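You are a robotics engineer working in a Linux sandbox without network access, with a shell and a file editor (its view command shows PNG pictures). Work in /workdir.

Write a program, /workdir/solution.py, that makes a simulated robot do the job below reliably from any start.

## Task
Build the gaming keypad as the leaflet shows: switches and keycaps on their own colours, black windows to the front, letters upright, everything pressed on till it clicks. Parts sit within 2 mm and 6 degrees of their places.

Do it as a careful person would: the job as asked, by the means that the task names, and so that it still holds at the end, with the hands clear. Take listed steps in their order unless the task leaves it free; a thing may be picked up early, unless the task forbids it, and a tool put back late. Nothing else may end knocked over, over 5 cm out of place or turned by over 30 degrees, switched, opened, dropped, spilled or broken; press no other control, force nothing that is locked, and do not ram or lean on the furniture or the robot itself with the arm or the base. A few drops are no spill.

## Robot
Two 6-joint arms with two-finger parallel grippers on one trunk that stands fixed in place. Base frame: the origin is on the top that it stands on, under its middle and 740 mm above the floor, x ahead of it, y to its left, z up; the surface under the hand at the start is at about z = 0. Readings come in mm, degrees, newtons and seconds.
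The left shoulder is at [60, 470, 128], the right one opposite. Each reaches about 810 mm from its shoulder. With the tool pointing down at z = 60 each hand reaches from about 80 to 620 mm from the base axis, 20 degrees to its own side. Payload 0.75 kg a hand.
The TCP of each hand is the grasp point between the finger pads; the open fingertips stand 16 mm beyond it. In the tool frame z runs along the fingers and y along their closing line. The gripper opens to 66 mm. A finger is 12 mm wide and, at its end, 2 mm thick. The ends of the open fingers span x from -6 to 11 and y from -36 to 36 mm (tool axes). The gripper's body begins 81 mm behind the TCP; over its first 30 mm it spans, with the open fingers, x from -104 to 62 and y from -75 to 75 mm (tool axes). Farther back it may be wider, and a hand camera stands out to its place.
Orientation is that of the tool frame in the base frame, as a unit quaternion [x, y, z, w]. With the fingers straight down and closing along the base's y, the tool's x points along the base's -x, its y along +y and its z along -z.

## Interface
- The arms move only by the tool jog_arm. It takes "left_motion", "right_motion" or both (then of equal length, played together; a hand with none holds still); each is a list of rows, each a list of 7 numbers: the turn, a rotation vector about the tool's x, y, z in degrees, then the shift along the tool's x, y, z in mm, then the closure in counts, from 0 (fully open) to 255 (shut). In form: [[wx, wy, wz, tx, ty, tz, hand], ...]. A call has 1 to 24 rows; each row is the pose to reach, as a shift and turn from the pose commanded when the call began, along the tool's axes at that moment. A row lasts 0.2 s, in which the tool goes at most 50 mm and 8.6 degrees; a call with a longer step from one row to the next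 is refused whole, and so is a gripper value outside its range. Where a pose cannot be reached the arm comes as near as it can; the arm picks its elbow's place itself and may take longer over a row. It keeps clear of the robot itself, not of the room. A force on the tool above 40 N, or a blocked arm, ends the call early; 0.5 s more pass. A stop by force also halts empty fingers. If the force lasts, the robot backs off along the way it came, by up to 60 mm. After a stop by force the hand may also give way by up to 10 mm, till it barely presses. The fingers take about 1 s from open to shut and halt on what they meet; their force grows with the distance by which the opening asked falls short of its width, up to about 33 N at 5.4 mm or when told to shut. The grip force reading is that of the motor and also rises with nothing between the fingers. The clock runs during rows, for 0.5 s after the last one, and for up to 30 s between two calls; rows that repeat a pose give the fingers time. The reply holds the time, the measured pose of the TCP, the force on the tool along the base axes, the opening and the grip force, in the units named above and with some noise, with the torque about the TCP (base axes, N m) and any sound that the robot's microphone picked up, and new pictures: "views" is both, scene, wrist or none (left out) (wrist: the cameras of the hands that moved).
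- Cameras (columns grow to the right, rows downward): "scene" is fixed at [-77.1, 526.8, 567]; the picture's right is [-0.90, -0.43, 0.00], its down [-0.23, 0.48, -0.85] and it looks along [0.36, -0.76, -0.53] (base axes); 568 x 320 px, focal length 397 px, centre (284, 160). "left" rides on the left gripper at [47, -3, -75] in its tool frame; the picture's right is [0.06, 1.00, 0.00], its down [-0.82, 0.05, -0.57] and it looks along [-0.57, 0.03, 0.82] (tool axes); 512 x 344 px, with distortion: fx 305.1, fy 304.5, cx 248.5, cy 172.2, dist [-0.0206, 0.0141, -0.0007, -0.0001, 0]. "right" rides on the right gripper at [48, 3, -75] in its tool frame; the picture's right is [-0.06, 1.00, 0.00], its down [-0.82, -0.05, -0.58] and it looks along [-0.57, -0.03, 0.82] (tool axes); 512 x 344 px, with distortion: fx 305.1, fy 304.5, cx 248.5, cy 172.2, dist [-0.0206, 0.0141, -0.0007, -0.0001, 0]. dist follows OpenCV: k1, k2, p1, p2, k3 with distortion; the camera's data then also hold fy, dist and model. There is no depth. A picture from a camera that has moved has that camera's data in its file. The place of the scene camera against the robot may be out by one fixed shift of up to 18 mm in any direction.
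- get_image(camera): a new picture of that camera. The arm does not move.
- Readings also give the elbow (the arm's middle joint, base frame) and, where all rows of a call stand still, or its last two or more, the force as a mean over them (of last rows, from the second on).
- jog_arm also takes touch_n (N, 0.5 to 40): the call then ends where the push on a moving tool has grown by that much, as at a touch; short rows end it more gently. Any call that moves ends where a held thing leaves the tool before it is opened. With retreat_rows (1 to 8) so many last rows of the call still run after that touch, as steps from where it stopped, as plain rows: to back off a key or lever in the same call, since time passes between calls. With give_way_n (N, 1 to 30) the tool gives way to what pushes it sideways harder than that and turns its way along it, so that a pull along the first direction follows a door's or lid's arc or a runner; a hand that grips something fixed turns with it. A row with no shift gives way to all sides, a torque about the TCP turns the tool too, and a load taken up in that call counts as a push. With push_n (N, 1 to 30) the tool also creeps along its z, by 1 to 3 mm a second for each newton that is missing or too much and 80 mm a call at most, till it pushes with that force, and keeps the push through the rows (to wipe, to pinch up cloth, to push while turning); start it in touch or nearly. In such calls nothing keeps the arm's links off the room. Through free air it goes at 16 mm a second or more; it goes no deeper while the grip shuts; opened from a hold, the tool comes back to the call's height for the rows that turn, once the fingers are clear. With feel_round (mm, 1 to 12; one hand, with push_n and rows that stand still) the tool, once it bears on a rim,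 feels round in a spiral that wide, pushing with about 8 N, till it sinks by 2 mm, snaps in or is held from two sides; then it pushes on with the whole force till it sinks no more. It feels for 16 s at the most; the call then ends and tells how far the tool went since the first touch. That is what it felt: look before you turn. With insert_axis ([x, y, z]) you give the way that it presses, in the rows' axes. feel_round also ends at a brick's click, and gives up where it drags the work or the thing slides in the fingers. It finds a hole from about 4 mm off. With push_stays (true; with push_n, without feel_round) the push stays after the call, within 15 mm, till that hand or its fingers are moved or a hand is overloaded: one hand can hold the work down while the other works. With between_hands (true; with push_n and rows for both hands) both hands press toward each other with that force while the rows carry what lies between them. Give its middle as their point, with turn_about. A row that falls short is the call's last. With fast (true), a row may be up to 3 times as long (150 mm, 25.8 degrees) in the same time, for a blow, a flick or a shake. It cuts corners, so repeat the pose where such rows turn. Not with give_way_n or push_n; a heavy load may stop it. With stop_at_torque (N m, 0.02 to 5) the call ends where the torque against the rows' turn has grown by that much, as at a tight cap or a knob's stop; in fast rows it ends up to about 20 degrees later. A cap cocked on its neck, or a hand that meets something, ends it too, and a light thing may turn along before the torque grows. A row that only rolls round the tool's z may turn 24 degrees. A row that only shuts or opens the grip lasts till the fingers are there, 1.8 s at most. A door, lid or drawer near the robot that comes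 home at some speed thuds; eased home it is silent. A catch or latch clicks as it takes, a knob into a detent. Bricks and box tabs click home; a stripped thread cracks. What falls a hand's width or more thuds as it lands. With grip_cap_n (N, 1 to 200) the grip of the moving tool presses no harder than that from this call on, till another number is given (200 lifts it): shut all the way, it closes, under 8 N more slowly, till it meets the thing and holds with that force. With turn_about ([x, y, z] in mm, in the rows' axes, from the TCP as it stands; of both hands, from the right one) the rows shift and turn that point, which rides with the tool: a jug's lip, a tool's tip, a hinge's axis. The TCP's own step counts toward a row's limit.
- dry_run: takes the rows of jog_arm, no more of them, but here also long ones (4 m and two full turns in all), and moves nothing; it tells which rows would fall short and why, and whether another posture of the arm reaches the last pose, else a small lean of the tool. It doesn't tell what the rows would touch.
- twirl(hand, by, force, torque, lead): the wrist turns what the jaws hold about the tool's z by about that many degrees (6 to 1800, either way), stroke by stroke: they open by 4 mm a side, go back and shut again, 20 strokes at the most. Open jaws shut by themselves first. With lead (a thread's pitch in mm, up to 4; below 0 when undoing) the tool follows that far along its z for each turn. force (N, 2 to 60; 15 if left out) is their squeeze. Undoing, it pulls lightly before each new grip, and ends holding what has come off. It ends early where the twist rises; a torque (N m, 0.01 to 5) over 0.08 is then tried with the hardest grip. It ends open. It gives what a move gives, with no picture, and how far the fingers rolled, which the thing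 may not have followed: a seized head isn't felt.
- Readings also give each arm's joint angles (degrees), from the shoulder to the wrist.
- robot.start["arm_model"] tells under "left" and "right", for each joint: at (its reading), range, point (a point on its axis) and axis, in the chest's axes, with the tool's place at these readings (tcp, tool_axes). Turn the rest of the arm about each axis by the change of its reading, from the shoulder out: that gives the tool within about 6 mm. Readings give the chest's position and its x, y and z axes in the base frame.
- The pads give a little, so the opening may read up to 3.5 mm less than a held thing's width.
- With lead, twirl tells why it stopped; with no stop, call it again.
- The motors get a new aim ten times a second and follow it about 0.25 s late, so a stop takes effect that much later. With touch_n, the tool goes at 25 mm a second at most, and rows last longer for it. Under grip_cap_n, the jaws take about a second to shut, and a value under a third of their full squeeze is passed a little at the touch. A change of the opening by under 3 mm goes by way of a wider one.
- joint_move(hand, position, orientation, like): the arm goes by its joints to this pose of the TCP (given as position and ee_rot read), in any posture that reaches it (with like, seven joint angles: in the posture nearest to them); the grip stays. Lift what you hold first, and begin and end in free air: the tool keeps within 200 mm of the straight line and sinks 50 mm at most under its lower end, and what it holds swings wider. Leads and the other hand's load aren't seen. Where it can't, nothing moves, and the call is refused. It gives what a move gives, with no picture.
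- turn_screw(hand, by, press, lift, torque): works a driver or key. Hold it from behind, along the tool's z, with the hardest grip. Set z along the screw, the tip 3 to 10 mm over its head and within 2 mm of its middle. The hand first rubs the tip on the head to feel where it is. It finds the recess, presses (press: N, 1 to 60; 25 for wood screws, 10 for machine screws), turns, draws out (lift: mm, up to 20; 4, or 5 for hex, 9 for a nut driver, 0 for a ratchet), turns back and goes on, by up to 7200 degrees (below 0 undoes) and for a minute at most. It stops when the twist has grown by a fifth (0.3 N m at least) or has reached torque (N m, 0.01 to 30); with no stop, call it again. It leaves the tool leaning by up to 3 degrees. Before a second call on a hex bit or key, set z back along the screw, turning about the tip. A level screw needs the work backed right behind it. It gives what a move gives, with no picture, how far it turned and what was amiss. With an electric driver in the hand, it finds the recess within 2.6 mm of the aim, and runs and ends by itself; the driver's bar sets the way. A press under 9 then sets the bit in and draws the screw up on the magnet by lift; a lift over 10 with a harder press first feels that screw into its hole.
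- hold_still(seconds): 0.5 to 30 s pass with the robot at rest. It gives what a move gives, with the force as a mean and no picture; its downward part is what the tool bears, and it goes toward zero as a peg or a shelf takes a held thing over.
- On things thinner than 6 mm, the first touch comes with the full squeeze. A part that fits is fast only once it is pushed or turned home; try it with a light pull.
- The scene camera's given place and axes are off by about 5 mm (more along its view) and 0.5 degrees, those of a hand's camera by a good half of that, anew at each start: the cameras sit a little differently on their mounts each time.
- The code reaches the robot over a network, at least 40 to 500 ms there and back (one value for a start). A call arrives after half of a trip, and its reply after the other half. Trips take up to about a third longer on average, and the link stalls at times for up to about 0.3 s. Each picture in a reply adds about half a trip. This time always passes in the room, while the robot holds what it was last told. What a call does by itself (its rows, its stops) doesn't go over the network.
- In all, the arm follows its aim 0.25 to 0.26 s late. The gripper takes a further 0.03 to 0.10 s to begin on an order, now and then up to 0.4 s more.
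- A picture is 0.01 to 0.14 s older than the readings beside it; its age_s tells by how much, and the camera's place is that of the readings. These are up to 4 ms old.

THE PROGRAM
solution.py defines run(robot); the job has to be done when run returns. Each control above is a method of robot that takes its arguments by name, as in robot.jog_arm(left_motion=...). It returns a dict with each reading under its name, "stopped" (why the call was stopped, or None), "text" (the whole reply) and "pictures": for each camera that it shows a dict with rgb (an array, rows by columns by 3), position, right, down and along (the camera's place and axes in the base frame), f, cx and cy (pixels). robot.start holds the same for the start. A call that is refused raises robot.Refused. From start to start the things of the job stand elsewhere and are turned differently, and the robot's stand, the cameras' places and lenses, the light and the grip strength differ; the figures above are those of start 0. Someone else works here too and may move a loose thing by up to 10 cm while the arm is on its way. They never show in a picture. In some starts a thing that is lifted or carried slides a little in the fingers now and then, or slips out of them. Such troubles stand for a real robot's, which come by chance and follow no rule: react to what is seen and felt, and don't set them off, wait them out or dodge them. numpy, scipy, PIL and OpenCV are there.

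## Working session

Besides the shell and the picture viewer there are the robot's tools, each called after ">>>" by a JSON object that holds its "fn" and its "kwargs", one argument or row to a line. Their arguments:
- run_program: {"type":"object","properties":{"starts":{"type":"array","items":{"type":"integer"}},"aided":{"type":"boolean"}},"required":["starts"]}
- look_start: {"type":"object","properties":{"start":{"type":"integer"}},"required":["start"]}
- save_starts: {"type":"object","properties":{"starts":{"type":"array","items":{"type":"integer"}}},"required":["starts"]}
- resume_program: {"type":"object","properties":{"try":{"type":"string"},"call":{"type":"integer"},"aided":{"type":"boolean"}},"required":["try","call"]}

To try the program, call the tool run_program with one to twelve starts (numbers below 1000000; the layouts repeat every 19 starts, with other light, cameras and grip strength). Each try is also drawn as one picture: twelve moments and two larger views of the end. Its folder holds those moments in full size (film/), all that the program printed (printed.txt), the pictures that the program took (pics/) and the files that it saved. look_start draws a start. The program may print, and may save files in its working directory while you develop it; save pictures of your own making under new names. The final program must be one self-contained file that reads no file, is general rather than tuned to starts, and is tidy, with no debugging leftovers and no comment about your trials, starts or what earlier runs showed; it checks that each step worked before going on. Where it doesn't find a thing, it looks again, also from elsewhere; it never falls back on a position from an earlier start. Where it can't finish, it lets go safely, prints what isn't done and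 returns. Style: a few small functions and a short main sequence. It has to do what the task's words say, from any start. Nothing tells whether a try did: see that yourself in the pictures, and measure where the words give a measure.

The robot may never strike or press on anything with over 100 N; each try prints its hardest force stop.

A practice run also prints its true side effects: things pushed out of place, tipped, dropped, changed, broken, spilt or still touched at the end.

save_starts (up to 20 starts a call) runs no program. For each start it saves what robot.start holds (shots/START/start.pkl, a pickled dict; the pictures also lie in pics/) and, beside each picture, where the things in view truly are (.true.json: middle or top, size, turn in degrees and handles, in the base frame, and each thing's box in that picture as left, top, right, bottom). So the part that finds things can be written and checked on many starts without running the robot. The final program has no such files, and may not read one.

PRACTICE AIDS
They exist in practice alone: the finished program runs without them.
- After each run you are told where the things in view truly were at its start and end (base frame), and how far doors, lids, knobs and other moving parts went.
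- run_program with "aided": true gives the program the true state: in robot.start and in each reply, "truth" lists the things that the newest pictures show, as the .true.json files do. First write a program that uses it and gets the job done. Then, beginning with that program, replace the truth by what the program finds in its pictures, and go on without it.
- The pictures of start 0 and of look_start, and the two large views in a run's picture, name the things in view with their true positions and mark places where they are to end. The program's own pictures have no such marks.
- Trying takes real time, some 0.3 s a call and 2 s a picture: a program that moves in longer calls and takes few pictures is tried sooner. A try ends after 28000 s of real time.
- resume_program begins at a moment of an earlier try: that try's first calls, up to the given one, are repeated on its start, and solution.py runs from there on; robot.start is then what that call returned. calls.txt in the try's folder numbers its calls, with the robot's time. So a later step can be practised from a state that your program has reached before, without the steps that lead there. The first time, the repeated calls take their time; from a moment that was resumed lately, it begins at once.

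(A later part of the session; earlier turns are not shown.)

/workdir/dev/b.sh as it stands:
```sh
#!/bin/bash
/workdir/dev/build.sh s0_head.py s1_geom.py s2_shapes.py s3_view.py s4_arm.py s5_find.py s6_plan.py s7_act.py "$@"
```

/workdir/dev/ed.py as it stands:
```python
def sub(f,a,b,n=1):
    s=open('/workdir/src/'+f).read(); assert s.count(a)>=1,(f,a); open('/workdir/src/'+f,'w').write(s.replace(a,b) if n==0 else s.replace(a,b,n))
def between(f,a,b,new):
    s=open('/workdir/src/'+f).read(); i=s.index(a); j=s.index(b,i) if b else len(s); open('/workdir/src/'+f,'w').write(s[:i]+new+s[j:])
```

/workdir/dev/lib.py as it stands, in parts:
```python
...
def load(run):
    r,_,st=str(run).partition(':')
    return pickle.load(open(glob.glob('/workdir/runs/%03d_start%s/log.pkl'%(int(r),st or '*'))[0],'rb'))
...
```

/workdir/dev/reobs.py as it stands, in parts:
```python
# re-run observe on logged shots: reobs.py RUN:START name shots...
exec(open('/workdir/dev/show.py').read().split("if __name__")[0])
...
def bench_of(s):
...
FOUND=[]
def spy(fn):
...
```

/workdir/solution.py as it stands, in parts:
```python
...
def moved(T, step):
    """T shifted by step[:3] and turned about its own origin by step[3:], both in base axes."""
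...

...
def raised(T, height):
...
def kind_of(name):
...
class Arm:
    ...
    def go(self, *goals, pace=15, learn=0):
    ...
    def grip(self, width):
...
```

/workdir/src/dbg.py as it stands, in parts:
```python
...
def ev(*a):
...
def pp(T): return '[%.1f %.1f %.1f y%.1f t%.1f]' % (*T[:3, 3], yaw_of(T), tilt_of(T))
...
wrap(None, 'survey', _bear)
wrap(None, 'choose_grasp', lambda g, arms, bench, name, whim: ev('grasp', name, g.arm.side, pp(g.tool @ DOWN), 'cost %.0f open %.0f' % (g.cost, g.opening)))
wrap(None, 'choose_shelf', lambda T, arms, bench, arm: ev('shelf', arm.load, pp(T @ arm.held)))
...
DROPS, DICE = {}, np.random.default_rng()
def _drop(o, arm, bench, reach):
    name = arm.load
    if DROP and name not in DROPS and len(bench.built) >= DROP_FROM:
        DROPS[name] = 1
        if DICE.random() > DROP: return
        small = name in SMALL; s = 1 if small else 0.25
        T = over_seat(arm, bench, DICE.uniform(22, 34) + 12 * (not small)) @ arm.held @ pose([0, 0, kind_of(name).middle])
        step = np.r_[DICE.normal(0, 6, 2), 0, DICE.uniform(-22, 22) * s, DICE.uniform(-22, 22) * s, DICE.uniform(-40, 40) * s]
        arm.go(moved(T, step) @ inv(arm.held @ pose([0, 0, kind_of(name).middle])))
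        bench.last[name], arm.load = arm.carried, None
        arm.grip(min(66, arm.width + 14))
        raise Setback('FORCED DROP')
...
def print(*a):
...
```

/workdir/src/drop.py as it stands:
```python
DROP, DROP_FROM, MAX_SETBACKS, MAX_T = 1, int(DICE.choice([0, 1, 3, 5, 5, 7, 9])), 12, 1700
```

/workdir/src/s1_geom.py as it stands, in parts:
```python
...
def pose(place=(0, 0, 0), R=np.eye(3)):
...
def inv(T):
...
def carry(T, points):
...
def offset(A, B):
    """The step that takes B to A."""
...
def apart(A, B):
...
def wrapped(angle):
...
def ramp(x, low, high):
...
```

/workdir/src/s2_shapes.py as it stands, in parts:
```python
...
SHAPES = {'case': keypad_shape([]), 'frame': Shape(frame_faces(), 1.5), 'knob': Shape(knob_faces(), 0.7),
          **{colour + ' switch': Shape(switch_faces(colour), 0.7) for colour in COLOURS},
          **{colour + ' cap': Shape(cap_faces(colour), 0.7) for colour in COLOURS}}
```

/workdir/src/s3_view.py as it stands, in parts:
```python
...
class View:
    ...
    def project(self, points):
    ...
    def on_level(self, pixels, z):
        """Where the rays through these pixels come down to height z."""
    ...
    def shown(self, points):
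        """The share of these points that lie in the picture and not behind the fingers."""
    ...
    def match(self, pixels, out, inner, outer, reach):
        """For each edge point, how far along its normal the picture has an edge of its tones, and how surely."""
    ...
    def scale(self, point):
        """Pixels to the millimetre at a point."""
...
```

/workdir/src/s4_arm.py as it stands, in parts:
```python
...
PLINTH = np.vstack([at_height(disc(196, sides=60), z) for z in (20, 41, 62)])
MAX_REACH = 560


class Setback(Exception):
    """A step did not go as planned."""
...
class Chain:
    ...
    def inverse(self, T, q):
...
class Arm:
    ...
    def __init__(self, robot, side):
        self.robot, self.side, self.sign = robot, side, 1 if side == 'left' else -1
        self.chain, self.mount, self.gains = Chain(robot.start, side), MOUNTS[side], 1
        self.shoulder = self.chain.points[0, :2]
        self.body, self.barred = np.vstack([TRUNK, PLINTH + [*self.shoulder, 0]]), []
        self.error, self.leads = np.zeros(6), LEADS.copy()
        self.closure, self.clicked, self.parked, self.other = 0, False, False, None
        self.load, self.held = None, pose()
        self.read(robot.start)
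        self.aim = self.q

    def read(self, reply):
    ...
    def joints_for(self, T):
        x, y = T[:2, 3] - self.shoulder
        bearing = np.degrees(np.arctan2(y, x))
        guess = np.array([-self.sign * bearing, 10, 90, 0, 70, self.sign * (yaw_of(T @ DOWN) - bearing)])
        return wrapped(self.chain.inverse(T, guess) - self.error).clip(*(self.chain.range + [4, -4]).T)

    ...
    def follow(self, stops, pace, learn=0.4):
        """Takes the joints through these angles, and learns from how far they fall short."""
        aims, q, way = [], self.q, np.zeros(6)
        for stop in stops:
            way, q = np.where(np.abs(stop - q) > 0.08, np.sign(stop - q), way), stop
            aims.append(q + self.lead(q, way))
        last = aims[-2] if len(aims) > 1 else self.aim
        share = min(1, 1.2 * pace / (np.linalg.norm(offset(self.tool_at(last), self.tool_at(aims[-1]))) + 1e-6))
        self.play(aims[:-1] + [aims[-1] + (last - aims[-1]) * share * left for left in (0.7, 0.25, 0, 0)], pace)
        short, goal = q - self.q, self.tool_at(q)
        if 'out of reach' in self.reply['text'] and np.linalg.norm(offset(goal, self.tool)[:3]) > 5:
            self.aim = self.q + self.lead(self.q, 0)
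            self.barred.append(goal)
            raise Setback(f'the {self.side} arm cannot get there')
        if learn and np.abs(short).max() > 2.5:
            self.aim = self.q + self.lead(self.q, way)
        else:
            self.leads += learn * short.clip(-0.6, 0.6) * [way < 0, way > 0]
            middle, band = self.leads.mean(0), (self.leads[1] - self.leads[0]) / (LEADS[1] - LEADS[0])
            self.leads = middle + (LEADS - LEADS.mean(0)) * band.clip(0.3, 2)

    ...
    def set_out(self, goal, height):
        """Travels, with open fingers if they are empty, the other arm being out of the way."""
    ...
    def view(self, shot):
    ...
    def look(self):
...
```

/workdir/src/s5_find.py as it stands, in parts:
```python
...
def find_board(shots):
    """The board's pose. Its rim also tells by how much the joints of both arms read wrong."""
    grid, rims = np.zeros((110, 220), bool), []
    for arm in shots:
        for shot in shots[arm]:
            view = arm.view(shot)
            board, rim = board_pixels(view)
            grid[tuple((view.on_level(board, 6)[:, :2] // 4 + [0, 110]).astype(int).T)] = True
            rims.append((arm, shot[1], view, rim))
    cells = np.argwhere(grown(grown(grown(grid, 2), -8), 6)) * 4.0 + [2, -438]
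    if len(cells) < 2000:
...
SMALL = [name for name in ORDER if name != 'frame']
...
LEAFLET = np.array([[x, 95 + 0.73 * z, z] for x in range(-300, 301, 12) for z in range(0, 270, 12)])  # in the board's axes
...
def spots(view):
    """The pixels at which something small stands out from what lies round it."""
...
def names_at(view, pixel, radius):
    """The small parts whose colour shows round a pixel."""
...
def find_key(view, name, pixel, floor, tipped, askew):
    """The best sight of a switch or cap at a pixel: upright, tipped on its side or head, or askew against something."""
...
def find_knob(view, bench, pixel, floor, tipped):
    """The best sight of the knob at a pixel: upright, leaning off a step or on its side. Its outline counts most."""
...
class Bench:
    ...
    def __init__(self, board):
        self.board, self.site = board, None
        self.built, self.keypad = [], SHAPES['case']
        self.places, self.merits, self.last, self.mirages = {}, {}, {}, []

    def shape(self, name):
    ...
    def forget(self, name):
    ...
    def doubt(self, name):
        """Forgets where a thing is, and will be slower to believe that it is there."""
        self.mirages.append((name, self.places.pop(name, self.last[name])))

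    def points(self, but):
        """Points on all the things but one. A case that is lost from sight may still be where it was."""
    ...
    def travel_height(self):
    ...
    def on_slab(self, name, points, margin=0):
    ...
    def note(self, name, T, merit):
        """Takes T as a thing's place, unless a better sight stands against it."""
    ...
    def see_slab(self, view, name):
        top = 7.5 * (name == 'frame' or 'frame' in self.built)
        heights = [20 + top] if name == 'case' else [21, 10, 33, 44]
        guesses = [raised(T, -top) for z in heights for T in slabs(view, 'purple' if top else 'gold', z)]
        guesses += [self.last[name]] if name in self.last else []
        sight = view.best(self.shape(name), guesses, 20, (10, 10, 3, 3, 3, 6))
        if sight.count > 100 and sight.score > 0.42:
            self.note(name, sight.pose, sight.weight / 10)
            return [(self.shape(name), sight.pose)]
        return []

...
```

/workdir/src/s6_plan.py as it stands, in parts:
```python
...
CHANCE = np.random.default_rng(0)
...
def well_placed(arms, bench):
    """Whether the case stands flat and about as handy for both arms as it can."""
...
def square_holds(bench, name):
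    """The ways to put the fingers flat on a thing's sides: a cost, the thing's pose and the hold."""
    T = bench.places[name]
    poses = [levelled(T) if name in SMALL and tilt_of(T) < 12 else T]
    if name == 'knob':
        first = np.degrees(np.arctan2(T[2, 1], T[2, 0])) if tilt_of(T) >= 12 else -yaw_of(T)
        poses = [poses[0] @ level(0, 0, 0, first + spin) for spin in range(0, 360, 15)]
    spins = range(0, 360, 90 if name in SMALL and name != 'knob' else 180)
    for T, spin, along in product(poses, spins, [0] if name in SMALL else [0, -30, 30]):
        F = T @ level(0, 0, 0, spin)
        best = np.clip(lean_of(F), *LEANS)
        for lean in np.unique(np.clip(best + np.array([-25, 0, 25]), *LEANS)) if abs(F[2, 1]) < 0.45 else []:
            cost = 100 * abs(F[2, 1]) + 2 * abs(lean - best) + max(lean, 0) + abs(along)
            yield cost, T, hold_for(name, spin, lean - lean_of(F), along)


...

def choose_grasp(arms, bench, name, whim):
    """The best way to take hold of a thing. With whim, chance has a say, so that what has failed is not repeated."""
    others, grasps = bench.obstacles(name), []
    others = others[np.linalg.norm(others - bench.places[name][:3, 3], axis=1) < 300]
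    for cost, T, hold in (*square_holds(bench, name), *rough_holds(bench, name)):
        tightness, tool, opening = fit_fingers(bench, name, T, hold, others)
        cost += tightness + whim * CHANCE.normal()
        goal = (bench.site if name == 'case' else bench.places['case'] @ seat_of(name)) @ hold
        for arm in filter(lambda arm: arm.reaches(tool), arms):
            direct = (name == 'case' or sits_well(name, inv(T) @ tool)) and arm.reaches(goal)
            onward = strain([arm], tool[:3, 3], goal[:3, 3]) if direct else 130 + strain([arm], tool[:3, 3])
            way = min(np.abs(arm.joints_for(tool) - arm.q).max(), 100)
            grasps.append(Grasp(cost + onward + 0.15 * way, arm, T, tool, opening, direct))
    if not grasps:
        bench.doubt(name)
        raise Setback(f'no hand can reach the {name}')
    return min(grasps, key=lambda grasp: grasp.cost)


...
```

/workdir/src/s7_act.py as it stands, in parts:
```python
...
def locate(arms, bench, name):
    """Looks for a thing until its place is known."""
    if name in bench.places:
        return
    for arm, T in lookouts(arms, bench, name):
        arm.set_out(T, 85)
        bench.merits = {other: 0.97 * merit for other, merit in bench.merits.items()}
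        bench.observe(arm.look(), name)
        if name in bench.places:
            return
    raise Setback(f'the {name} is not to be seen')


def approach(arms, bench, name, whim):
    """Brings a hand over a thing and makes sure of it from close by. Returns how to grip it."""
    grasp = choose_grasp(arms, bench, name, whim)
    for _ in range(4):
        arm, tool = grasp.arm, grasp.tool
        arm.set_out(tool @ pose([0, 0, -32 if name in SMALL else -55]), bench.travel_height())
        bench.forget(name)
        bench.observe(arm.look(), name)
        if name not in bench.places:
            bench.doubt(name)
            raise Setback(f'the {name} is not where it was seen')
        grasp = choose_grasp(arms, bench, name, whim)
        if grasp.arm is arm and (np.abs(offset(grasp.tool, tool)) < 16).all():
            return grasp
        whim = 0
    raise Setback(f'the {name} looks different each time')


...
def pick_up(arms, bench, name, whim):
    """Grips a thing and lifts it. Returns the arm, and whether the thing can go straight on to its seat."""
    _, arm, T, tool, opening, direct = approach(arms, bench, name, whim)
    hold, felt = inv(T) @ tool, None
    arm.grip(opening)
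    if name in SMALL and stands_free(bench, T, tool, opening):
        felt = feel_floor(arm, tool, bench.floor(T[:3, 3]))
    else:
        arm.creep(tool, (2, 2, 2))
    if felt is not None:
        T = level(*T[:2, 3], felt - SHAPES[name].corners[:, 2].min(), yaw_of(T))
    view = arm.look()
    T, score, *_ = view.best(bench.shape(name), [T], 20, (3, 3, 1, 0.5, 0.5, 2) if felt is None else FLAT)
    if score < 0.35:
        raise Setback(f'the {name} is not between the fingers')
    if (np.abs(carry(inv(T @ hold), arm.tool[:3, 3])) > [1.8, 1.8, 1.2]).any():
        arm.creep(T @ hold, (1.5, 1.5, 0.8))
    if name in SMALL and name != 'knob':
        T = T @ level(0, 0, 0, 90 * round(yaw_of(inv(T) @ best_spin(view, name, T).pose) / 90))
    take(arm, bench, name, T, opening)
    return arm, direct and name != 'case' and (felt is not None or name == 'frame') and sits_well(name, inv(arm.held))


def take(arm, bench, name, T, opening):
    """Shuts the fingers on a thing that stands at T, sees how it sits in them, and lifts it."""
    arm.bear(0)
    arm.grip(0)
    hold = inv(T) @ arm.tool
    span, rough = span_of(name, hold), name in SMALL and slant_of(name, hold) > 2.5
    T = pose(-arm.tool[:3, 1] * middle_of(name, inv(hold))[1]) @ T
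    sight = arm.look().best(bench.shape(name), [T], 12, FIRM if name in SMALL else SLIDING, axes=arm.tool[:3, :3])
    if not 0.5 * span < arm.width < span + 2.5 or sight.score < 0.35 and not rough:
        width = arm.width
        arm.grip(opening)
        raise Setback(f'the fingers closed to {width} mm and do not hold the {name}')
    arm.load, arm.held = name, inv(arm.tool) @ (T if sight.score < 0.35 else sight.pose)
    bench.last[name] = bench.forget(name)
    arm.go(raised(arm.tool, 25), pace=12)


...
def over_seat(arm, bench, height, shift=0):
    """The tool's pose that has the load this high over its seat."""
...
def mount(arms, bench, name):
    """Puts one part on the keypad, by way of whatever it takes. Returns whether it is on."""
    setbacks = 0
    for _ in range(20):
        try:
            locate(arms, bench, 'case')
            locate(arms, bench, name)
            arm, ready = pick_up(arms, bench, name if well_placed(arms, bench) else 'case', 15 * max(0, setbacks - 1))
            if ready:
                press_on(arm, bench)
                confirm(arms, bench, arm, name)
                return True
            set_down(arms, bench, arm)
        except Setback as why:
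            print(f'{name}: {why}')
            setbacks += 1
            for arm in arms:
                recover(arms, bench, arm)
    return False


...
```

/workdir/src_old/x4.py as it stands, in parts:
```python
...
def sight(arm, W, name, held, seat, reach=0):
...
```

View /workdir/runs/023_start161/film.png

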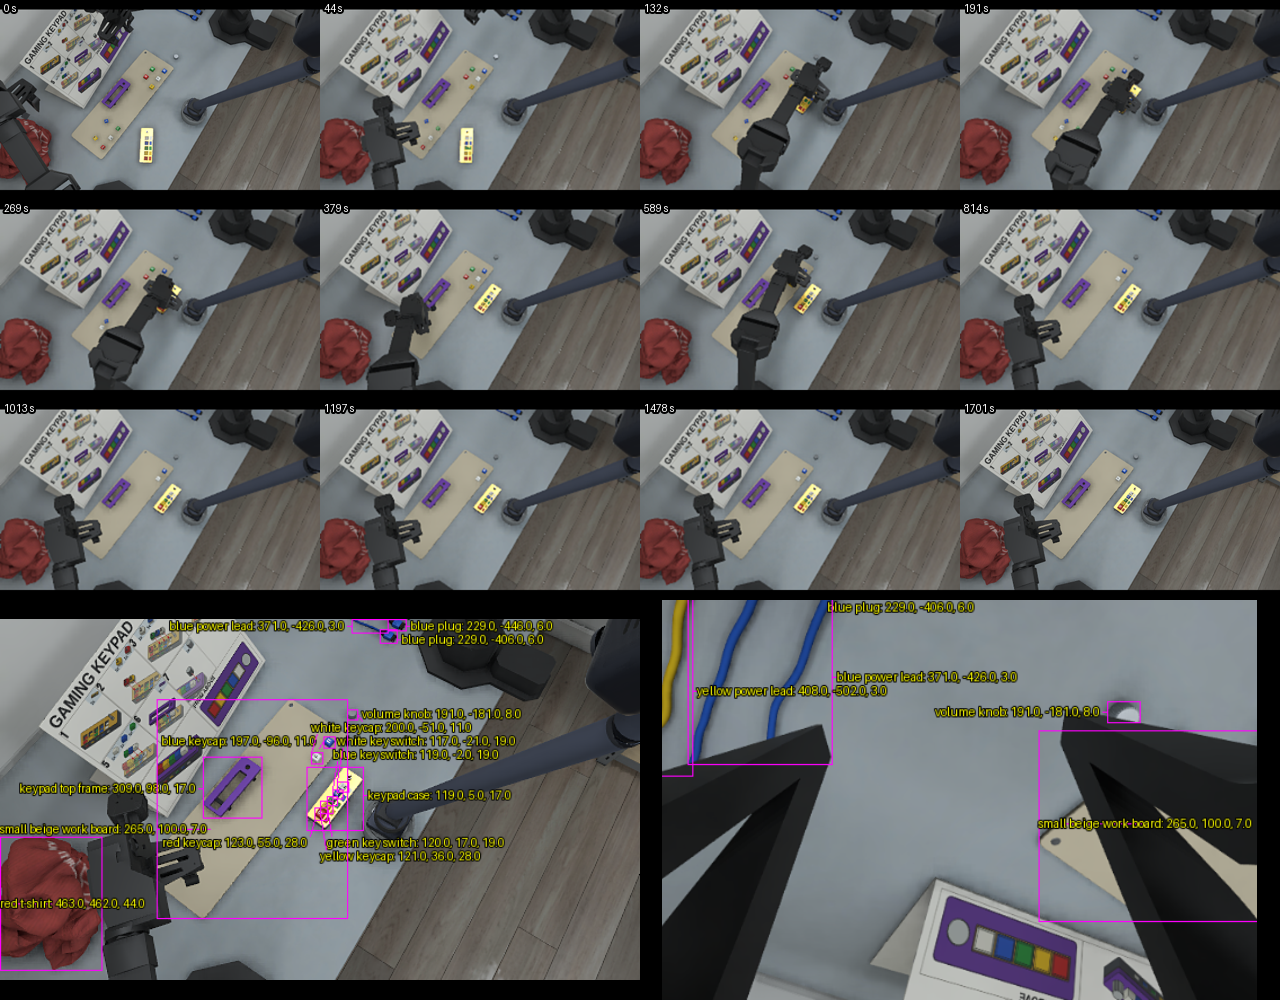

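```bash
cd /workdir; export OMP_NUM_THREADS=1; python3 - <<'E'
import glob,pickle,numpy as np,re
for f in sorted(glob.glob('runs/0[12]*/log.pkl')):
    pr=open(f.replace('log.pkl','printed.txt')).read()
    if 'left the tool' not in pr and 'slipped' not in pr: continue
    D=pickle.load(open(f,'rb')); L=D['log']
    for i,l in enumerate(L):
        r=l['r']
        if r.get('stopped') and 'left the tool' in r['stopped']:
            s=l['side']; 
            sh=[x for x in D['shots'] if x['t']<=r['t']][-1]
            name=[x for x in pr.split('\n') if x.startswith('%.0f '%r['t'])]
            case=sh['bench']['last'].get('case') if sh.get('bench') and 'last' in sh['bench'] else None
            print(f[5:17], r['t'], name[0].split(':')[0][4:] if name else '', r['stopped'][11:18], np.round(r[s+'_position']), 'from', np.round(L[i-1]['r'][s+'_position']), 'case', None if case is None else case[:2,3].round())
E
```

```text
020_start116 280.2 blue switch row 7 ( [259. 138.  88.] from [270. 223.  56.] case [118.  -7.]
020_start116 367.2 white switch row 10  [214.  89.  96.] from [220. 246.  57.] case [118.  -6.]
021_start137 139.1 red switch row 6 ( [118.  39.  63.] from [119.  38.  63.] case [116.  -8.]
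022_start138 118.8 red switch row 9 ( [120.  -4.  38.] from [151.  21.  98.] case [100. 152.]
022_start138 781.2 white cap row 8 ( [147. -26.  79.] from [225. -56.  52.] case [119.   6.]
022_start138 826.1 clearing the hand row 1 ( [233. -51.  46.] from [233. -51.  46.] case [119.   6.]
022_start143 236.3 red switch row 8 ( [221. 154.  85.] from [238. 261.  55.] case [117.  -8.]
022_start148 262.2 blue switch row 24  [128. -11.  76.] from [240. 184.  56.] case [115.  -7.]
022_start149 204.6 yellow switch row 9 ( [122.  32.  46.] from [122.  31.  63.] case [119.   3.]
022_start151 351.9 white switch row 17  [150. -26.  72.] from [222. 257.  53.] case [119.   3.]
022_start151 734.3 frame row 5 ( [317. 102.  55.] from [318. 100.  30.] case [118.   4.]
023_start166 396.3 red switch row 1 ( [172. 210.  43.] from [172. 211.  41.] case [119.  -9.]
023_start170 147.2 red switch row 12  [202. 123.  82.] from [222. 302.  52.] case [118.   3.]
023_start170 749.0 blue switch row 5 ( [121. -12.  53.] from [122. -10.  62.] case [118.   3.]
023_start170 970.2 white switch row 17  [140. -27.  71.] from [221. 257.  50.] case [118.   3.]
```

```bash
cd /workdir; grep -n -A1 "def in_area" bak/b/s5_find.py runs/022_start146/solution.py; grep -n "^GRID" runs/022_start146/solution.py; cat dev/t16.py | head -60; cat dev/t17.py | head -40; cat dev/p1.py
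```

```text
bak/b/s5_find.py:3:def in_area(points):
bak/b/s5_find.py-4-    return (points[..., 0] > 0) & (points[..., 0] < 410) & (np.abs(points[..., 1]) < 420)
--
runs/022_start146/solution.py:779:def in_area(points):
runs/022_start146/solution.py-780-    return (points[..., 0] > 0) & (points[..., 0] < 410) & (np.abs(points[..., 1]) < 420)
857:GRID = np.insert(np.mgrid[0:410:1.5, -420:420:1.5].transpose(1, 2, 0), 2, 10, axis=2)
# observe on all labelled views: what gets noted
exec(open('dev/lib.py').read())
S=pickle.load(open('my/survey2.pkl','rb')); rows=[]; t0=time.process_time(); n=0
_rec=recognise
for r in list(S)[int(sys.argv[1])::2]:
    d=S[r]; th=d['th']; P={k:np.array(t['centre'])+[*d['shift'],0] for k,t in th.items()}
    for i,x in enumerate(d['V']):
        v=mkview(x); B=Bench(d['board']); n+=1; got=[]
        def note(name,T,merit,B=B):
            got.append((name,T,merit)); 
            if name not in SMALL: B.put(name,T)
        B.note=note
        if r=='16:1': B.built=ORDER[:4] if i<9 else ORDER[:11]; B.keypad=keypad_shape(B.built)
        B.observe(v, ('white switch','white cap','knob')[(i-8)//4] if r[:2]=='17' and i>=8 else None)
        vis=[k for k in P if k in SMALL and v.shown(P[k]+np.array([[a,b,c] for a in(-10,10) for b in(-10,10) for c in (-5,5)]))==1]
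        rows.append(dict(r=r,i=i,got=got,vis={k:v.scale(P[k]) for k in vis},P=P,eye=v.eye))
pickle.dump(rows,open(f'my/obs{sys.argv[1]}.pkl','wb')); print(n,(time.process_time()-t0)/n)
exec(open('dev/lib.py').read())
S=pickle.load(open('my/survey2.pkl','rb')); rows=sum([pickle.load(open(f'my/obs{k}.pkl','rb')) for k in (0,1)],[])
from collections import Counter
C=Counter(); bad=[]; miss=[]
def grp(n): return n if n[:4] in('whit','knob') else 'col '+n.split()[-1]
for row in rows:
    th=S[row['r']]['th']; P=row['P']; ok=set()
    for n,T,m in row['got']:
        if n not in SMALL: continue
        c=carry(T,SHAPES[n].middle); sc=305/carry(inv(row['eye']),c)[2]; z='near' if sc>1.8 else 'far'
        at=min(P,key=lambda k:np.linalg.norm(P[k][:2]-c[:2])); dd=np.linalg.norm(P[at][:2]-c[:2])
        if at==n and dd<13:
            t=th[n]; good=((tilt_of(T)<50) if t['tilt']<50 else 60<tilt_of(T)<120) if n=='knob' else tilt_of(T)<30 and abs(wrapped(yaw_of(T)-t['yaw']))<15
            ok.add(n); C[grp(n),z,'ok' if good else 'turn']+=1
            if not good: bad.append((row['r'],row['i'],n,T,m,'turn'))
        else: C[grp(n),z,'other' if dd<13 else 'false']+=1; bad.append((row['r'],row['i'],n,T,m,at if dd<13 else 'false'))
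    for n,sc in row['vis'].items():
        if n not in ok and sc>1.2: C[grp(n),'near' if sc>1.8 else 'far','miss']+=1; miss.append((row['r'],row['i'],n,P[n],sc))
for g in ('col switch','col cap','white switch','white cap','knob'):
    print(g.ljust(13),' | '.join(z+' '+' '.join('%s %d'%(k,C[g,z,k]) for k in('ok','turn','other','false','miss')) for z in('near','far')))
if len(sys.argv)>1:
    ims=[]
    for r,i,n,T,m,why in (bad if 'b' in sys.argv[1] else []):
        v=mkview(S[r]['V'][i]); c=carry(T,SHAPES[n].middle); sc=v.scale(c)
        im=cv2.resize(overlay(v,[(SHAPES[n],T)],3.5/sc,(*v.project(c),20*sc),f'{n} t{tilt_of(T):.0f}'),(140,140)); cv2.putText(im,'%.2f s%.1f %s'%(m,sc,why[:7]),(3,134),0,.42,(0,255,255),1); ims.append(im)
    for r,i,n,p,sc in (miss if 'm' in sys.argv[1] else []):
        if sc<1.6: continue
        v=mkview(S[r]['V'][i]); im=cv2.resize(overlay(v,[],3.5/sc,(*v.project(p),20*sc),f'miss {n}'),(140,140)); cv2.putText(im,'%s %d s%.1f'%(r,i,sc),(3,134),0,.42,(0,255,255),1); ims.append(im)
    print(len(ims)); mont(ims[:66],11)
# planner on the true layouts
exec(open('dev/lib.py').read())
class Rb: pass
REST = {'case': 16.5, 'frame': 7, 'knob': 0, 'switch': 5, 'cap': 0}
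def layout(s):
    th={}
    for f in glob.glob(f'shots/{s}/pics/*.true.json'):
        for t in json.load(open(f))['things']: th[short(t['name'])]=t
    f=th['frame']; b=th.get('small beige work board')
    B=Bench(level(*b['centre'][:2],0,b['yaw']) if b else level(*f['centre'][:2],0,f['yaw'])@pose([0,-44,0]))
    for n,t in th.items():
        k=n.split()[-1]
        if k in REST: B.put(n,level(*t['centre'][:2],max(t['foot_top_z'][0],0)+REST[k]-7*(k=='frame'),t['yaw']))
    if s==10: B.put('knob',level(368,-64,9.8,87)@pose(R=turn([90,0,0]))@pose([0,0,-7.3]))
    rb=Rb(); rb.start=pickle.load(open(f'shots/{s}/start.pkl','rb')); arms=[Arm(rb,k) for k in ('left','right')]
    return arms,B
def pp(T): return '[%.0f %.0f %.0f y%.0f t%.0f]' % (*T[:3, 3], yaw_of(T), tilt_of(T))
for s in map(int,sys.argv[1:]):
    arms,B=layout(s); out=[]; t0=time.time()
    for name in ORDER:
        for k in range(5):
            if name not in B.places: out.append('?'); B.add(name); break
            n=name if well_placed(arms,B) else 'case'
            g=choose_grasp(arms,B,n,0); a=g.arm; a.q=a.joints_for(g.tool); a.load=n; a.held=inv(g.tool)@g.part; a.width=span_of(n,pose()); B.forget(n)
            if g.direct and n!="case":
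                T=B.places['case']@seat_of(n)@inv(a.held); a.q=a.joints_for(T); B.add(n); out.append('%s%.0f'%(a.side[0],g.cost)); break
            T=choose_shelf(arms,B,a); a.q=a.joints_for(T); P=T@a.held; out.append(f'({n} {a.side[0]}{g.cost:.0f} {pp(P)})')
            B.put(n,level(*P[:2,3],P[2,3],yaw_of(P)) if tilt_of(P)<40 else P)
    print(s,' '.join(out),'%.0fs'%(time.time()-t0))
```

```bash
cd /workdir; python3 - <<'E'
import glob,re,numpy as np
T=[];F=[]
for f in sorted(glob.glob('runs/02[123]*/events.txt')):
    L=open(f).read().split('\n'); pos={}
    for l in L:
        m=re.match(r'\s*[\d.]+\s+(frame|case) \[([-\d.]+) ([-\d.]+)',l)
        if m: pos[m[1]]=np.array([float(m[2]),float(m[3])])
    for l in L:
        if '===== frame' in l: break
        m=re.match(r'\s*[\d.]+\s+fit (frame) \[([-\d.]+) ([-\d.]+) ([-\d.]+) y([-\d.]+) t([\d.]+)\] ([\d.]+)/(\d+)',l)
        if m and 'frame' in pos:
            v=list(map(float,m.groups()[1:]))
            if v[5]>0.42 and v[6]>100: (T if np.linalg.norm(v[:2]-pos['frame'])<15 else F).append((f[5:17],v))
print(len(T),np.percentile([v[5] for f,v in T],[1,5,10,25,50]))
print(len(F))
for f,v in F[:40]: print(f,v)
E
```

```text
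497 [0.5096 0.578  0.6    0.64   0.72  ]
24
021_start125 [415.2, 141.1, 7.6, -108.9, 10.8, 0.52, 240.0]
021_start136 [331.5, 90.9, 9.9, 91.1, 3.4, 0.66, 156.0]
021_start145 [387.4, -158.7, 45.7, 99.3, 3.8, 0.5, 168.0]
022_start146 [319.7, 154.2, 9.9, -86.9, 5.0, 0.73, 242.0]
022_start146 [317.4, 155.0, 11.2, -88.1, 3.8, 0.68, 315.0]
022_start146 [315.9, 154.7, 14.2, -89.7, 0.8, 0.66, 383.0]
022_start146 [319.3, 144.7, 11.2, -88.2, 4.2, 0.66, 250.0]
022_start146 [317.5, 156.7, 13.0, -90.5, 1.2, 0.83, 205.0]
022_start146 [315.2, 158.0, 13.5, -90.6, 2.2, 0.55, 230.0]
022_start146 [317.8, 139.8, 13.1, -90.6, 4.0, 0.62, 182.0]
022_start147 [393.4, 84.0, 29.1, -131.7, 11.3, 0.49, 180.0]
023_start155 [331.5, 88.9, 10.9, 91.1, 3.4, 0.69, 155.0]
023_start156 [465.0, 153.6, 27.1, -114.6, 8.0, 0.45, 402.0]
023_start156 [451.1, 130.2, 33.8, -126.4, 8.5, 0.46, 300.0]
023_start156 [467.1, 141.3, 24.9, -122.2, 8.5, 0.44, 380.0]
023_start156 [465.9, 140.5, 25.0, -122.3, 8.2, 0.44, 384.0]
023_start161 [468.9, 137.5, 30.0, -110.2, 6.9, 0.55, 136.0]
023_start161 [467.4, 136.2, 30.8, -110.3, 7.0, 0.57, 142.0]
023_start161 [313.9, 136.8, 6.9, 86.9, 3.8, 0.64, 234.0]
023_start161 [455.2, 134.0, 36.7, -108.4, 7.6, 0.58, 131.0]
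023_start165 [457.0, 301.7, 30.8, 60.2, 7.3, 0.45, 402.0]
023_start165 [464.6, 51.5, 1.9, -170.5, 9.2, 0.47, 255.0]
023_start165 [453.3, 48.3, 7.4, -170.3, 9.2, 0.44, 266.0]
023_start166 [423.5, 118.8, 9.4, -111.7, 5.8, 0.47, 397.0]
```

```bash
cd /workdir; python3 - <<'E'
exec(open('dev/ed.py').read())
sub('s5_find.py',"np.zeros((110, 220), bool)","np.zeros((120, 220), bool)")
sub('s5_find.py',"""        self.places, self.merits, self.last, self.mirages = {}, {}, {}, []
""","""        self.places, self.merits, self.last = {}, {}, {}
        self.glimpses, self.mirages, self.pictures = [], [], 0
""")
sub('s5_find.py','''        """Forgets where a thing is, and will be slower to believe that it is there."""
        self.mirages.append((name, self.places.pop(name, self.last[name])))
''','''        """Forgets where a thing is, and for a while will be slower to believe that it is there."""
        self.mirages.append((name, self.places.pop(name, self.last[name]), self.pictures))

    def suspicion(self, name, T):
        return sum(0.25 * 0.9 ** (self.pictures - when) for other, place, when in self.mirages
                   if name == other and apart(T, place) < 12)

    def borne_out(self, name, T, view):
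        """Whether a picture from elsewhere has also hinted at a small part in this pose."""
        return any(name == other and apart(T, place) < 12 and T[:3, 2] @ place[:3, 2] > 0.94
                   and np.linalg.norm(offset(view.eye, eye)[:3]) > 40 for other, place, eye in self.glimpses)
''')
between('s5_find.py',"        if sight.count > 100 and sight.score > 0.42:",None,'''        on_leaflet = carry(inv(self.board), sight.pose[:3, 3])[1] > LEAFLET[0, 1]
        if sight.count > 100 and sight.score > 0.42 + 0.2 * on_leaflet + self.suspicion(name, sight.pose):
            self.note(name, sight.pose, sight.weight / 10)
            return [(self.shape(name), sight.pose)]
        return []

    def see_small(self, view, pixel, wanted):
        """Finds out what shows at a pixel. The wanted part is also looked for tipped over, and on the keypad."""
        point = view.on_level(pixel, 25)
        aloft = any(self.on_slab(name, point, 3) for name in ('case', 'frame'))
        crowded = any(self.on_slab(name, point, 22) for name in ('case', 'frame'))
        point = point if aloft else view.on_level(pixel, 10)
        names = [name for name in names_at(view, pixel, int(7 * view.scale(point))) if name not in self.built]
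        if not names or aloft and wanted not in names:
            return []
        floor = float(self.floor(point))
        sights = {name: find_knob(view, self, pixel, floor, name == wanted) if name == 'knob'
                  else find_key(view, name, pixel, floor, name == wanted, name == wanted and crowded) for name in names}
        name = max(sights, key=lambda name: sights[name].trust)
        T, trust = sights[name].pose, sights[name].trust
        if name == wanted and trust > 0.68:
            self.glimpses.append((name, T, view.eye))
        if trust - self.suspicion(name, T) < (0.68 if name == wanted and self.borne_out(name, T, view) else 0.85):
            return []
        self.note(name, T, trust + 0.15 * ramp(view.scale(point), 1.1, 2.3))
        return [(SHAPES[name], T)]

    def observe(self, view, wanted=None):
        """Notes where the things in a picture are: all of them, or the wanted one and its neighbours."""
        self.pictures += 1
        hand, frame = view.cover, [] if 'frame' in self.built else self.see_slab(view, 'frame')
        view.cover = frame + hand
        view.known, view.cover = self.see_slab(view, 'case') + frame, hand
        pixels, seen = list(spots(view)), []
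        if wanted in SMALL and wanted in self.last:
            middle = carry(self.last[wanted], [SHAPES[wanted].middle])
            pixels = list(view.project(middle))[:int(view.shown(middle))] + pixels
        for pixel in pixels:
            near = wanted in self.places and carry(self.places[wanted], self.shape(wanted).corners)
            if near is False or np.linalg.norm(near - view.on_level(pixel, 10), axis=1).min() < 65:
                seen += self.see_small(view, pixel, wanted)
        if seen and wanted in SMALL and wanted not in self.places:
            self.see_beside(view, seen, wanted)

    def see_beside(self, view, seen, wanted):
        """Looks for the wanted part right beside those that were seen, which stood out as one with it."""
        view.known += seen
        del view.ground
        for pixel in spots(view):
            if 11 < min(apart(pose(view.on_level(pixel, 10)), T) for _, T in seen) < 32:
                self.see_small(view, pixel, wanted)
''')
sub('s7_act.py',"        bench.merits = {other: 0.97 * merit for other, merit in bench.merits.items()}\n","")
sub('s5_find.py',"        self.pictures += 1\n","        self.pictures += 1\n        self.merits = {name: 0.98 * merit for name, merit in self.merits.items()}\n")
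# arm
sub('s4_arm.py',"            self.barred.append(goal)\n","            self.barred += [goal] * int(apart(goal, self.tool) < 60)\n")
sub('s4_arm.py',"""        return wrapped(self.chain.inverse(T, guess) - self.error).clip(*(self.chain.range + [4, -4]).T)""",
"""        return wrapped(self.chain.inverse(T, guess) - self.error).clip(*self.limits)""")
sub('s4_arm.py',"""        self.shoulder = self.chain.points[0, :2]
""","""        self.shoulder, self.limits = self.chain.points[0, :2], (self.chain.range + [4, -4]).T
        self.limits[0, 2] = STRAIGHTEST
""")
sub('s4_arm.py',"MAX_REACH = 560\n","MAX_REACH = 560\nSTRAIGHTEST = 20    # the elbow's least bend\n")
# planner
sub('s6_plan.py',"[0] if name in SMALL else [0, -30, 30]","[0] if name in SMALL else [0, -30, 30, -50, 50]")
sub('s6_plan.py',"best + np.array([-25, 0, 25])","best + np.arange(-50, 51, 25)")
sub('s6_plan.py','''def choose_grasp(arms, bench, name, whim):
    """The best way to take hold of a thing. With whim, chance has a say, so that what has failed is not repeated."""''',
'''def alike(grasp, other):
    return other is not None and grasp.arm is other.arm and (np.abs(offset(grasp.tool, other.tool)) < 16).all()


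def choose_grasp(arms, bench, name, whim, begun=None):
    """The best way to take hold of a thing. With whim, chance has a say, so that what has failed is not repeated."""''')
sub('s6_plan.py',"key=lambda grasp: grasp.cost)","key=lambda grasp: grasp.cost - 50 * alike(grasp, begun))")
between('s7_act.py',"    for _ in range(4):\n        arm, tool = grasp.arm","    raise Setback(f'the {name} looks different",'''    for _ in range(4):
        grasp.arm.set_out(grasp.tool @ pose([0, 0, -32 if name in SMALL else -55]), bench.travel_height())
        bench.forget(name)
        bench.observe(grasp.arm.look(), name)
        if name not in bench.places:
            bench.doubt(name)
            raise Setback(f'the {name} is not where it was seen')
        begun, grasp = grasp, choose_grasp(arms, bench, name, 0, grasp)
        if alike(grasp, begun):
            return grasp
''')
sub('s7_act.py',"    if not 0.5 * span < arm.width < span + 2.5 or sight.score < 0.35 and not rough:","    if not 5 < arm.width < span + 2.5 or not rough and (sight.score < 0.35 or arm.width < 0.5 * span):")
sub('s7_act.py',"""    setbacks = 0
    for _ in range(20):""","""    setbacks = 0
    for attempt in range(20):""")
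sub('s7_act.py',"""            arm, ready = pick_up(arms, bench, name if well_placed(arms, bench) else 'case', 15 * max(0, setbacks - 1))""",
"""            whim = 15 * max(0, setbacks - 1, attempt - 6)
            arm, ready = pick_up(arms, bench, name if well_placed(arms, bench) else 'case', whim)""")
sub('dbg.py',"lambda g, arms, bench, name, whim: ev(","lambda g, arms, bench, name, *a: ev(")
E
python3 -c "
import pickle; s=pickle.load(open('/workdir/shots/0/start.pkl','rb')); print(s['arm_model']['left']['range'])"
export OMP_NUM_THREADS=1; (python3 dev/reobs.py 23:170 white_switch 89 90 91 92 & python3 dev/reobs.py 23:165 yellow_switch 33 34 35 36 37 38 39 40; wait)
```

```text
[[-175.0, 175.0], [-104.0, 70.0], [0.0, 0.0], [2.0, 178.0], [-175.0, 175.0], [-105.0, 126.0], [-175.0, 175.0]]
89 14.0s True 14 [200.3 -11.4 13.6 z(-0.04 -0.04 1.00) r0.04] 0.73/0.69 [214.3 -47.0 18.0 z(0.03 -0.05 -1.00) r0.03] 0.55/0.94
90 12.6s True 13 [200.2 -11.6 12.6 z(0.07 -0.02 1.00) r0.02] 0.81/0.77 [214.6 -47.2 16.8 z(-0.11 -0.06 -0.99) r0.06] 0.54/0.95
91 13.1s False 16 [217.6 -44.5 10.5 z(0.10 0.08 -0.99) r0.08] 0.40/0.87 [86.7 9.9 5.6 z(0.98 0.01 -0.17) r0.02] 0.38/0.45
92 16.3s True 17 [199.1 -12.1 12.1 z(0.17 -0.01 0.99) r0.02] 0.73/0.76 [215.2 -47.5 17.5 z(-0.22 0.05 -0.98) r0.05] 0.49/0.69
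33 12.2s False 6 [117.9 38.5 25.4 z(-0.18 0.77 0.61) r0.50] 0.38/0.67 [179.4 31.4 14.6 z(-0.04 -0.12 0.99) r0.04] 0.40/0.34
34 10.7s False 6 [117.5 38.2 24.9 z(-0.17 0.78 0.61) r0.52] 0.41/0.66 [121.3 -12.1 25.0 z(0.00 -0.05 -1.00) r0.00] 0.36/0.68
35 13.8s True 10 [115.2 35.1 29.6 z(-0.16 0.76 0.63) r0.54] 0.58/0.70 [147.6 63.3 6.2 z(-0.11 0.80 -0.59) r0.06] 0.49/0.70
36 9.8s False 5 [114.2 38.6 24.4 z(-0.20 0.74 0.64) r0.46] 0.52/0.75 [129.9 67.6 24.0 z(-0.69 -0.71 0.12) r0.70] 0.11/0.39
37 11.4s False 6 [116.9 38.3 24.2 z(-0.17 0.78 0.61) r0.54] 0.39/0.65 [117.1 38.2 24.6 z(-0.17 0.79 0.59) r0.56] 0.39/0.63
38 11.6s False 6 [117.5 38.6 24.4 z(-0.18 0.75 0.64) r0.48] 0.40/0.67 [117.2 38.1 24.4 z(-0.18 0.78 0.60) r0.55] 0.39/0.66
39 8.6s True 6 [115.7 36.9 25.5 z(-0.20 0.74 0.64) r0.49] 0.69/0.72 [115.7 36.9 25.5 z(-0.20 0.74 0.65) r0.49] 0.60/0.73
40 13.2s False 6 [114.1 38.7 24.3 z(-0.19 0.74 0.64) r0.48] 0.52/0.75 [136.6 -3.1 30.1 z(-0.82 -0.16 -0.55) r0.52] 0.25/0.49
```

```bash
cd /workdir; python3 - <<'E'
exec(open('dev/ed.py').read())
sub('s5_find.py',"if name == wanted and trust > 0.68:","if name == wanted and trust > 0.62:")
sub('s6_plan.py','''def choose_grasp(arms, bench, name, whim, begun=None):
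    """The best way to take hold of a thing. With whim, chance has a say, so that what has failed is not repeated."""''',
'''def choose_grasp(arms, bench, name, whim, begun=None):
    """The best way to take hold of a thing, with a liking for one that is begun.

    With whim, chance has a say in a new one, so that what has failed is not repeated.
    """''')
sub('s6_plan.py',"cost += tightness + whim * CHANCE.normal()","cost += tightness + whim * CHANCE.normal() * (begun is None)")
sub('s6_plan.py',"grasp.cost - 50 * alike(grasp, begun))","grasp.cost - (50 + 3 * whim) * alike(grasp, begun))")
sub('s7_act.py',"choose_grasp(arms, bench, name, 0, grasp)","choose_grasp(arms, bench, name, whim, grasp)")
sub('s7_act.py',"if not 5 < arm.width <","if not 7 < arm.width <")
sub('s7_act.py',"""    if score < 0.35:
        raise Setback(f'the {name} is not between""","""    if score < 0.35:
        bench.doubt(name)
        raise Setback(f'the {name} is not between""")
sub('s7_act.py',"""        arm.grip(opening)
        raise Setback(f'the fingers closed""","""        arm.grip(opening)
        bench.doubt(name)
        raise Setback(f'the fingers closed""")
between('dbg.py',"        small = name in SMALL; s = 1","        bench.last[name], arm.load = arm.carried, None","""        small = name in SMALL; s = 1 if small else 0.25; mid = pose([0, 0, kind_of(name).middle])
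        if DICE.random() < 0.45:
            T = over_seat(arm, bench, kind_of(name).clear + DICE.uniform(4, 22)) @ arm.held @ mid
            step = np.r_[DICE.normal(0, 2.5, 2), 0, DICE.uniform(-14, 14) * s, DICE.uniform(-14, 14) * s, DICE.uniform(-15, 15) * s]
        else:
            T = over_seat(arm, bench, 0) @ arm.held @ mid
            to = (bench.last[name][:2, 3] - T[:2, 3]) * DICE.uniform(0.05, 0.8)
            step = np.r_[to + DICE.normal(0, 6, 2), DICE.uniform(52, 70) - T[2, 3], DICE.uniform(-22, 22) * s, DICE.uniform(-22, 22) * s, DICE.uniform(-40, 40) * s]
            arm.go(raised(arm.tool, 15))
        arm.go(moved(T, step) @ inv(arm.held @ mid))
        ev('drop at', pp(arm.carried))
""")
open('src/drop.py','w').write("DROP, DROP_FROM, MAX_SETBACKS, MAX_T = 0.8, int(DICE.choice([0, 0, 0, 1, 2, 3, 5, 7, 9])), 9, 1500\n")
E
dev/b.sh dbg.py drop.py; python3 -c "import ast;ast.parse(open('/workdir/solution.py').read())"
```

```text
built
```

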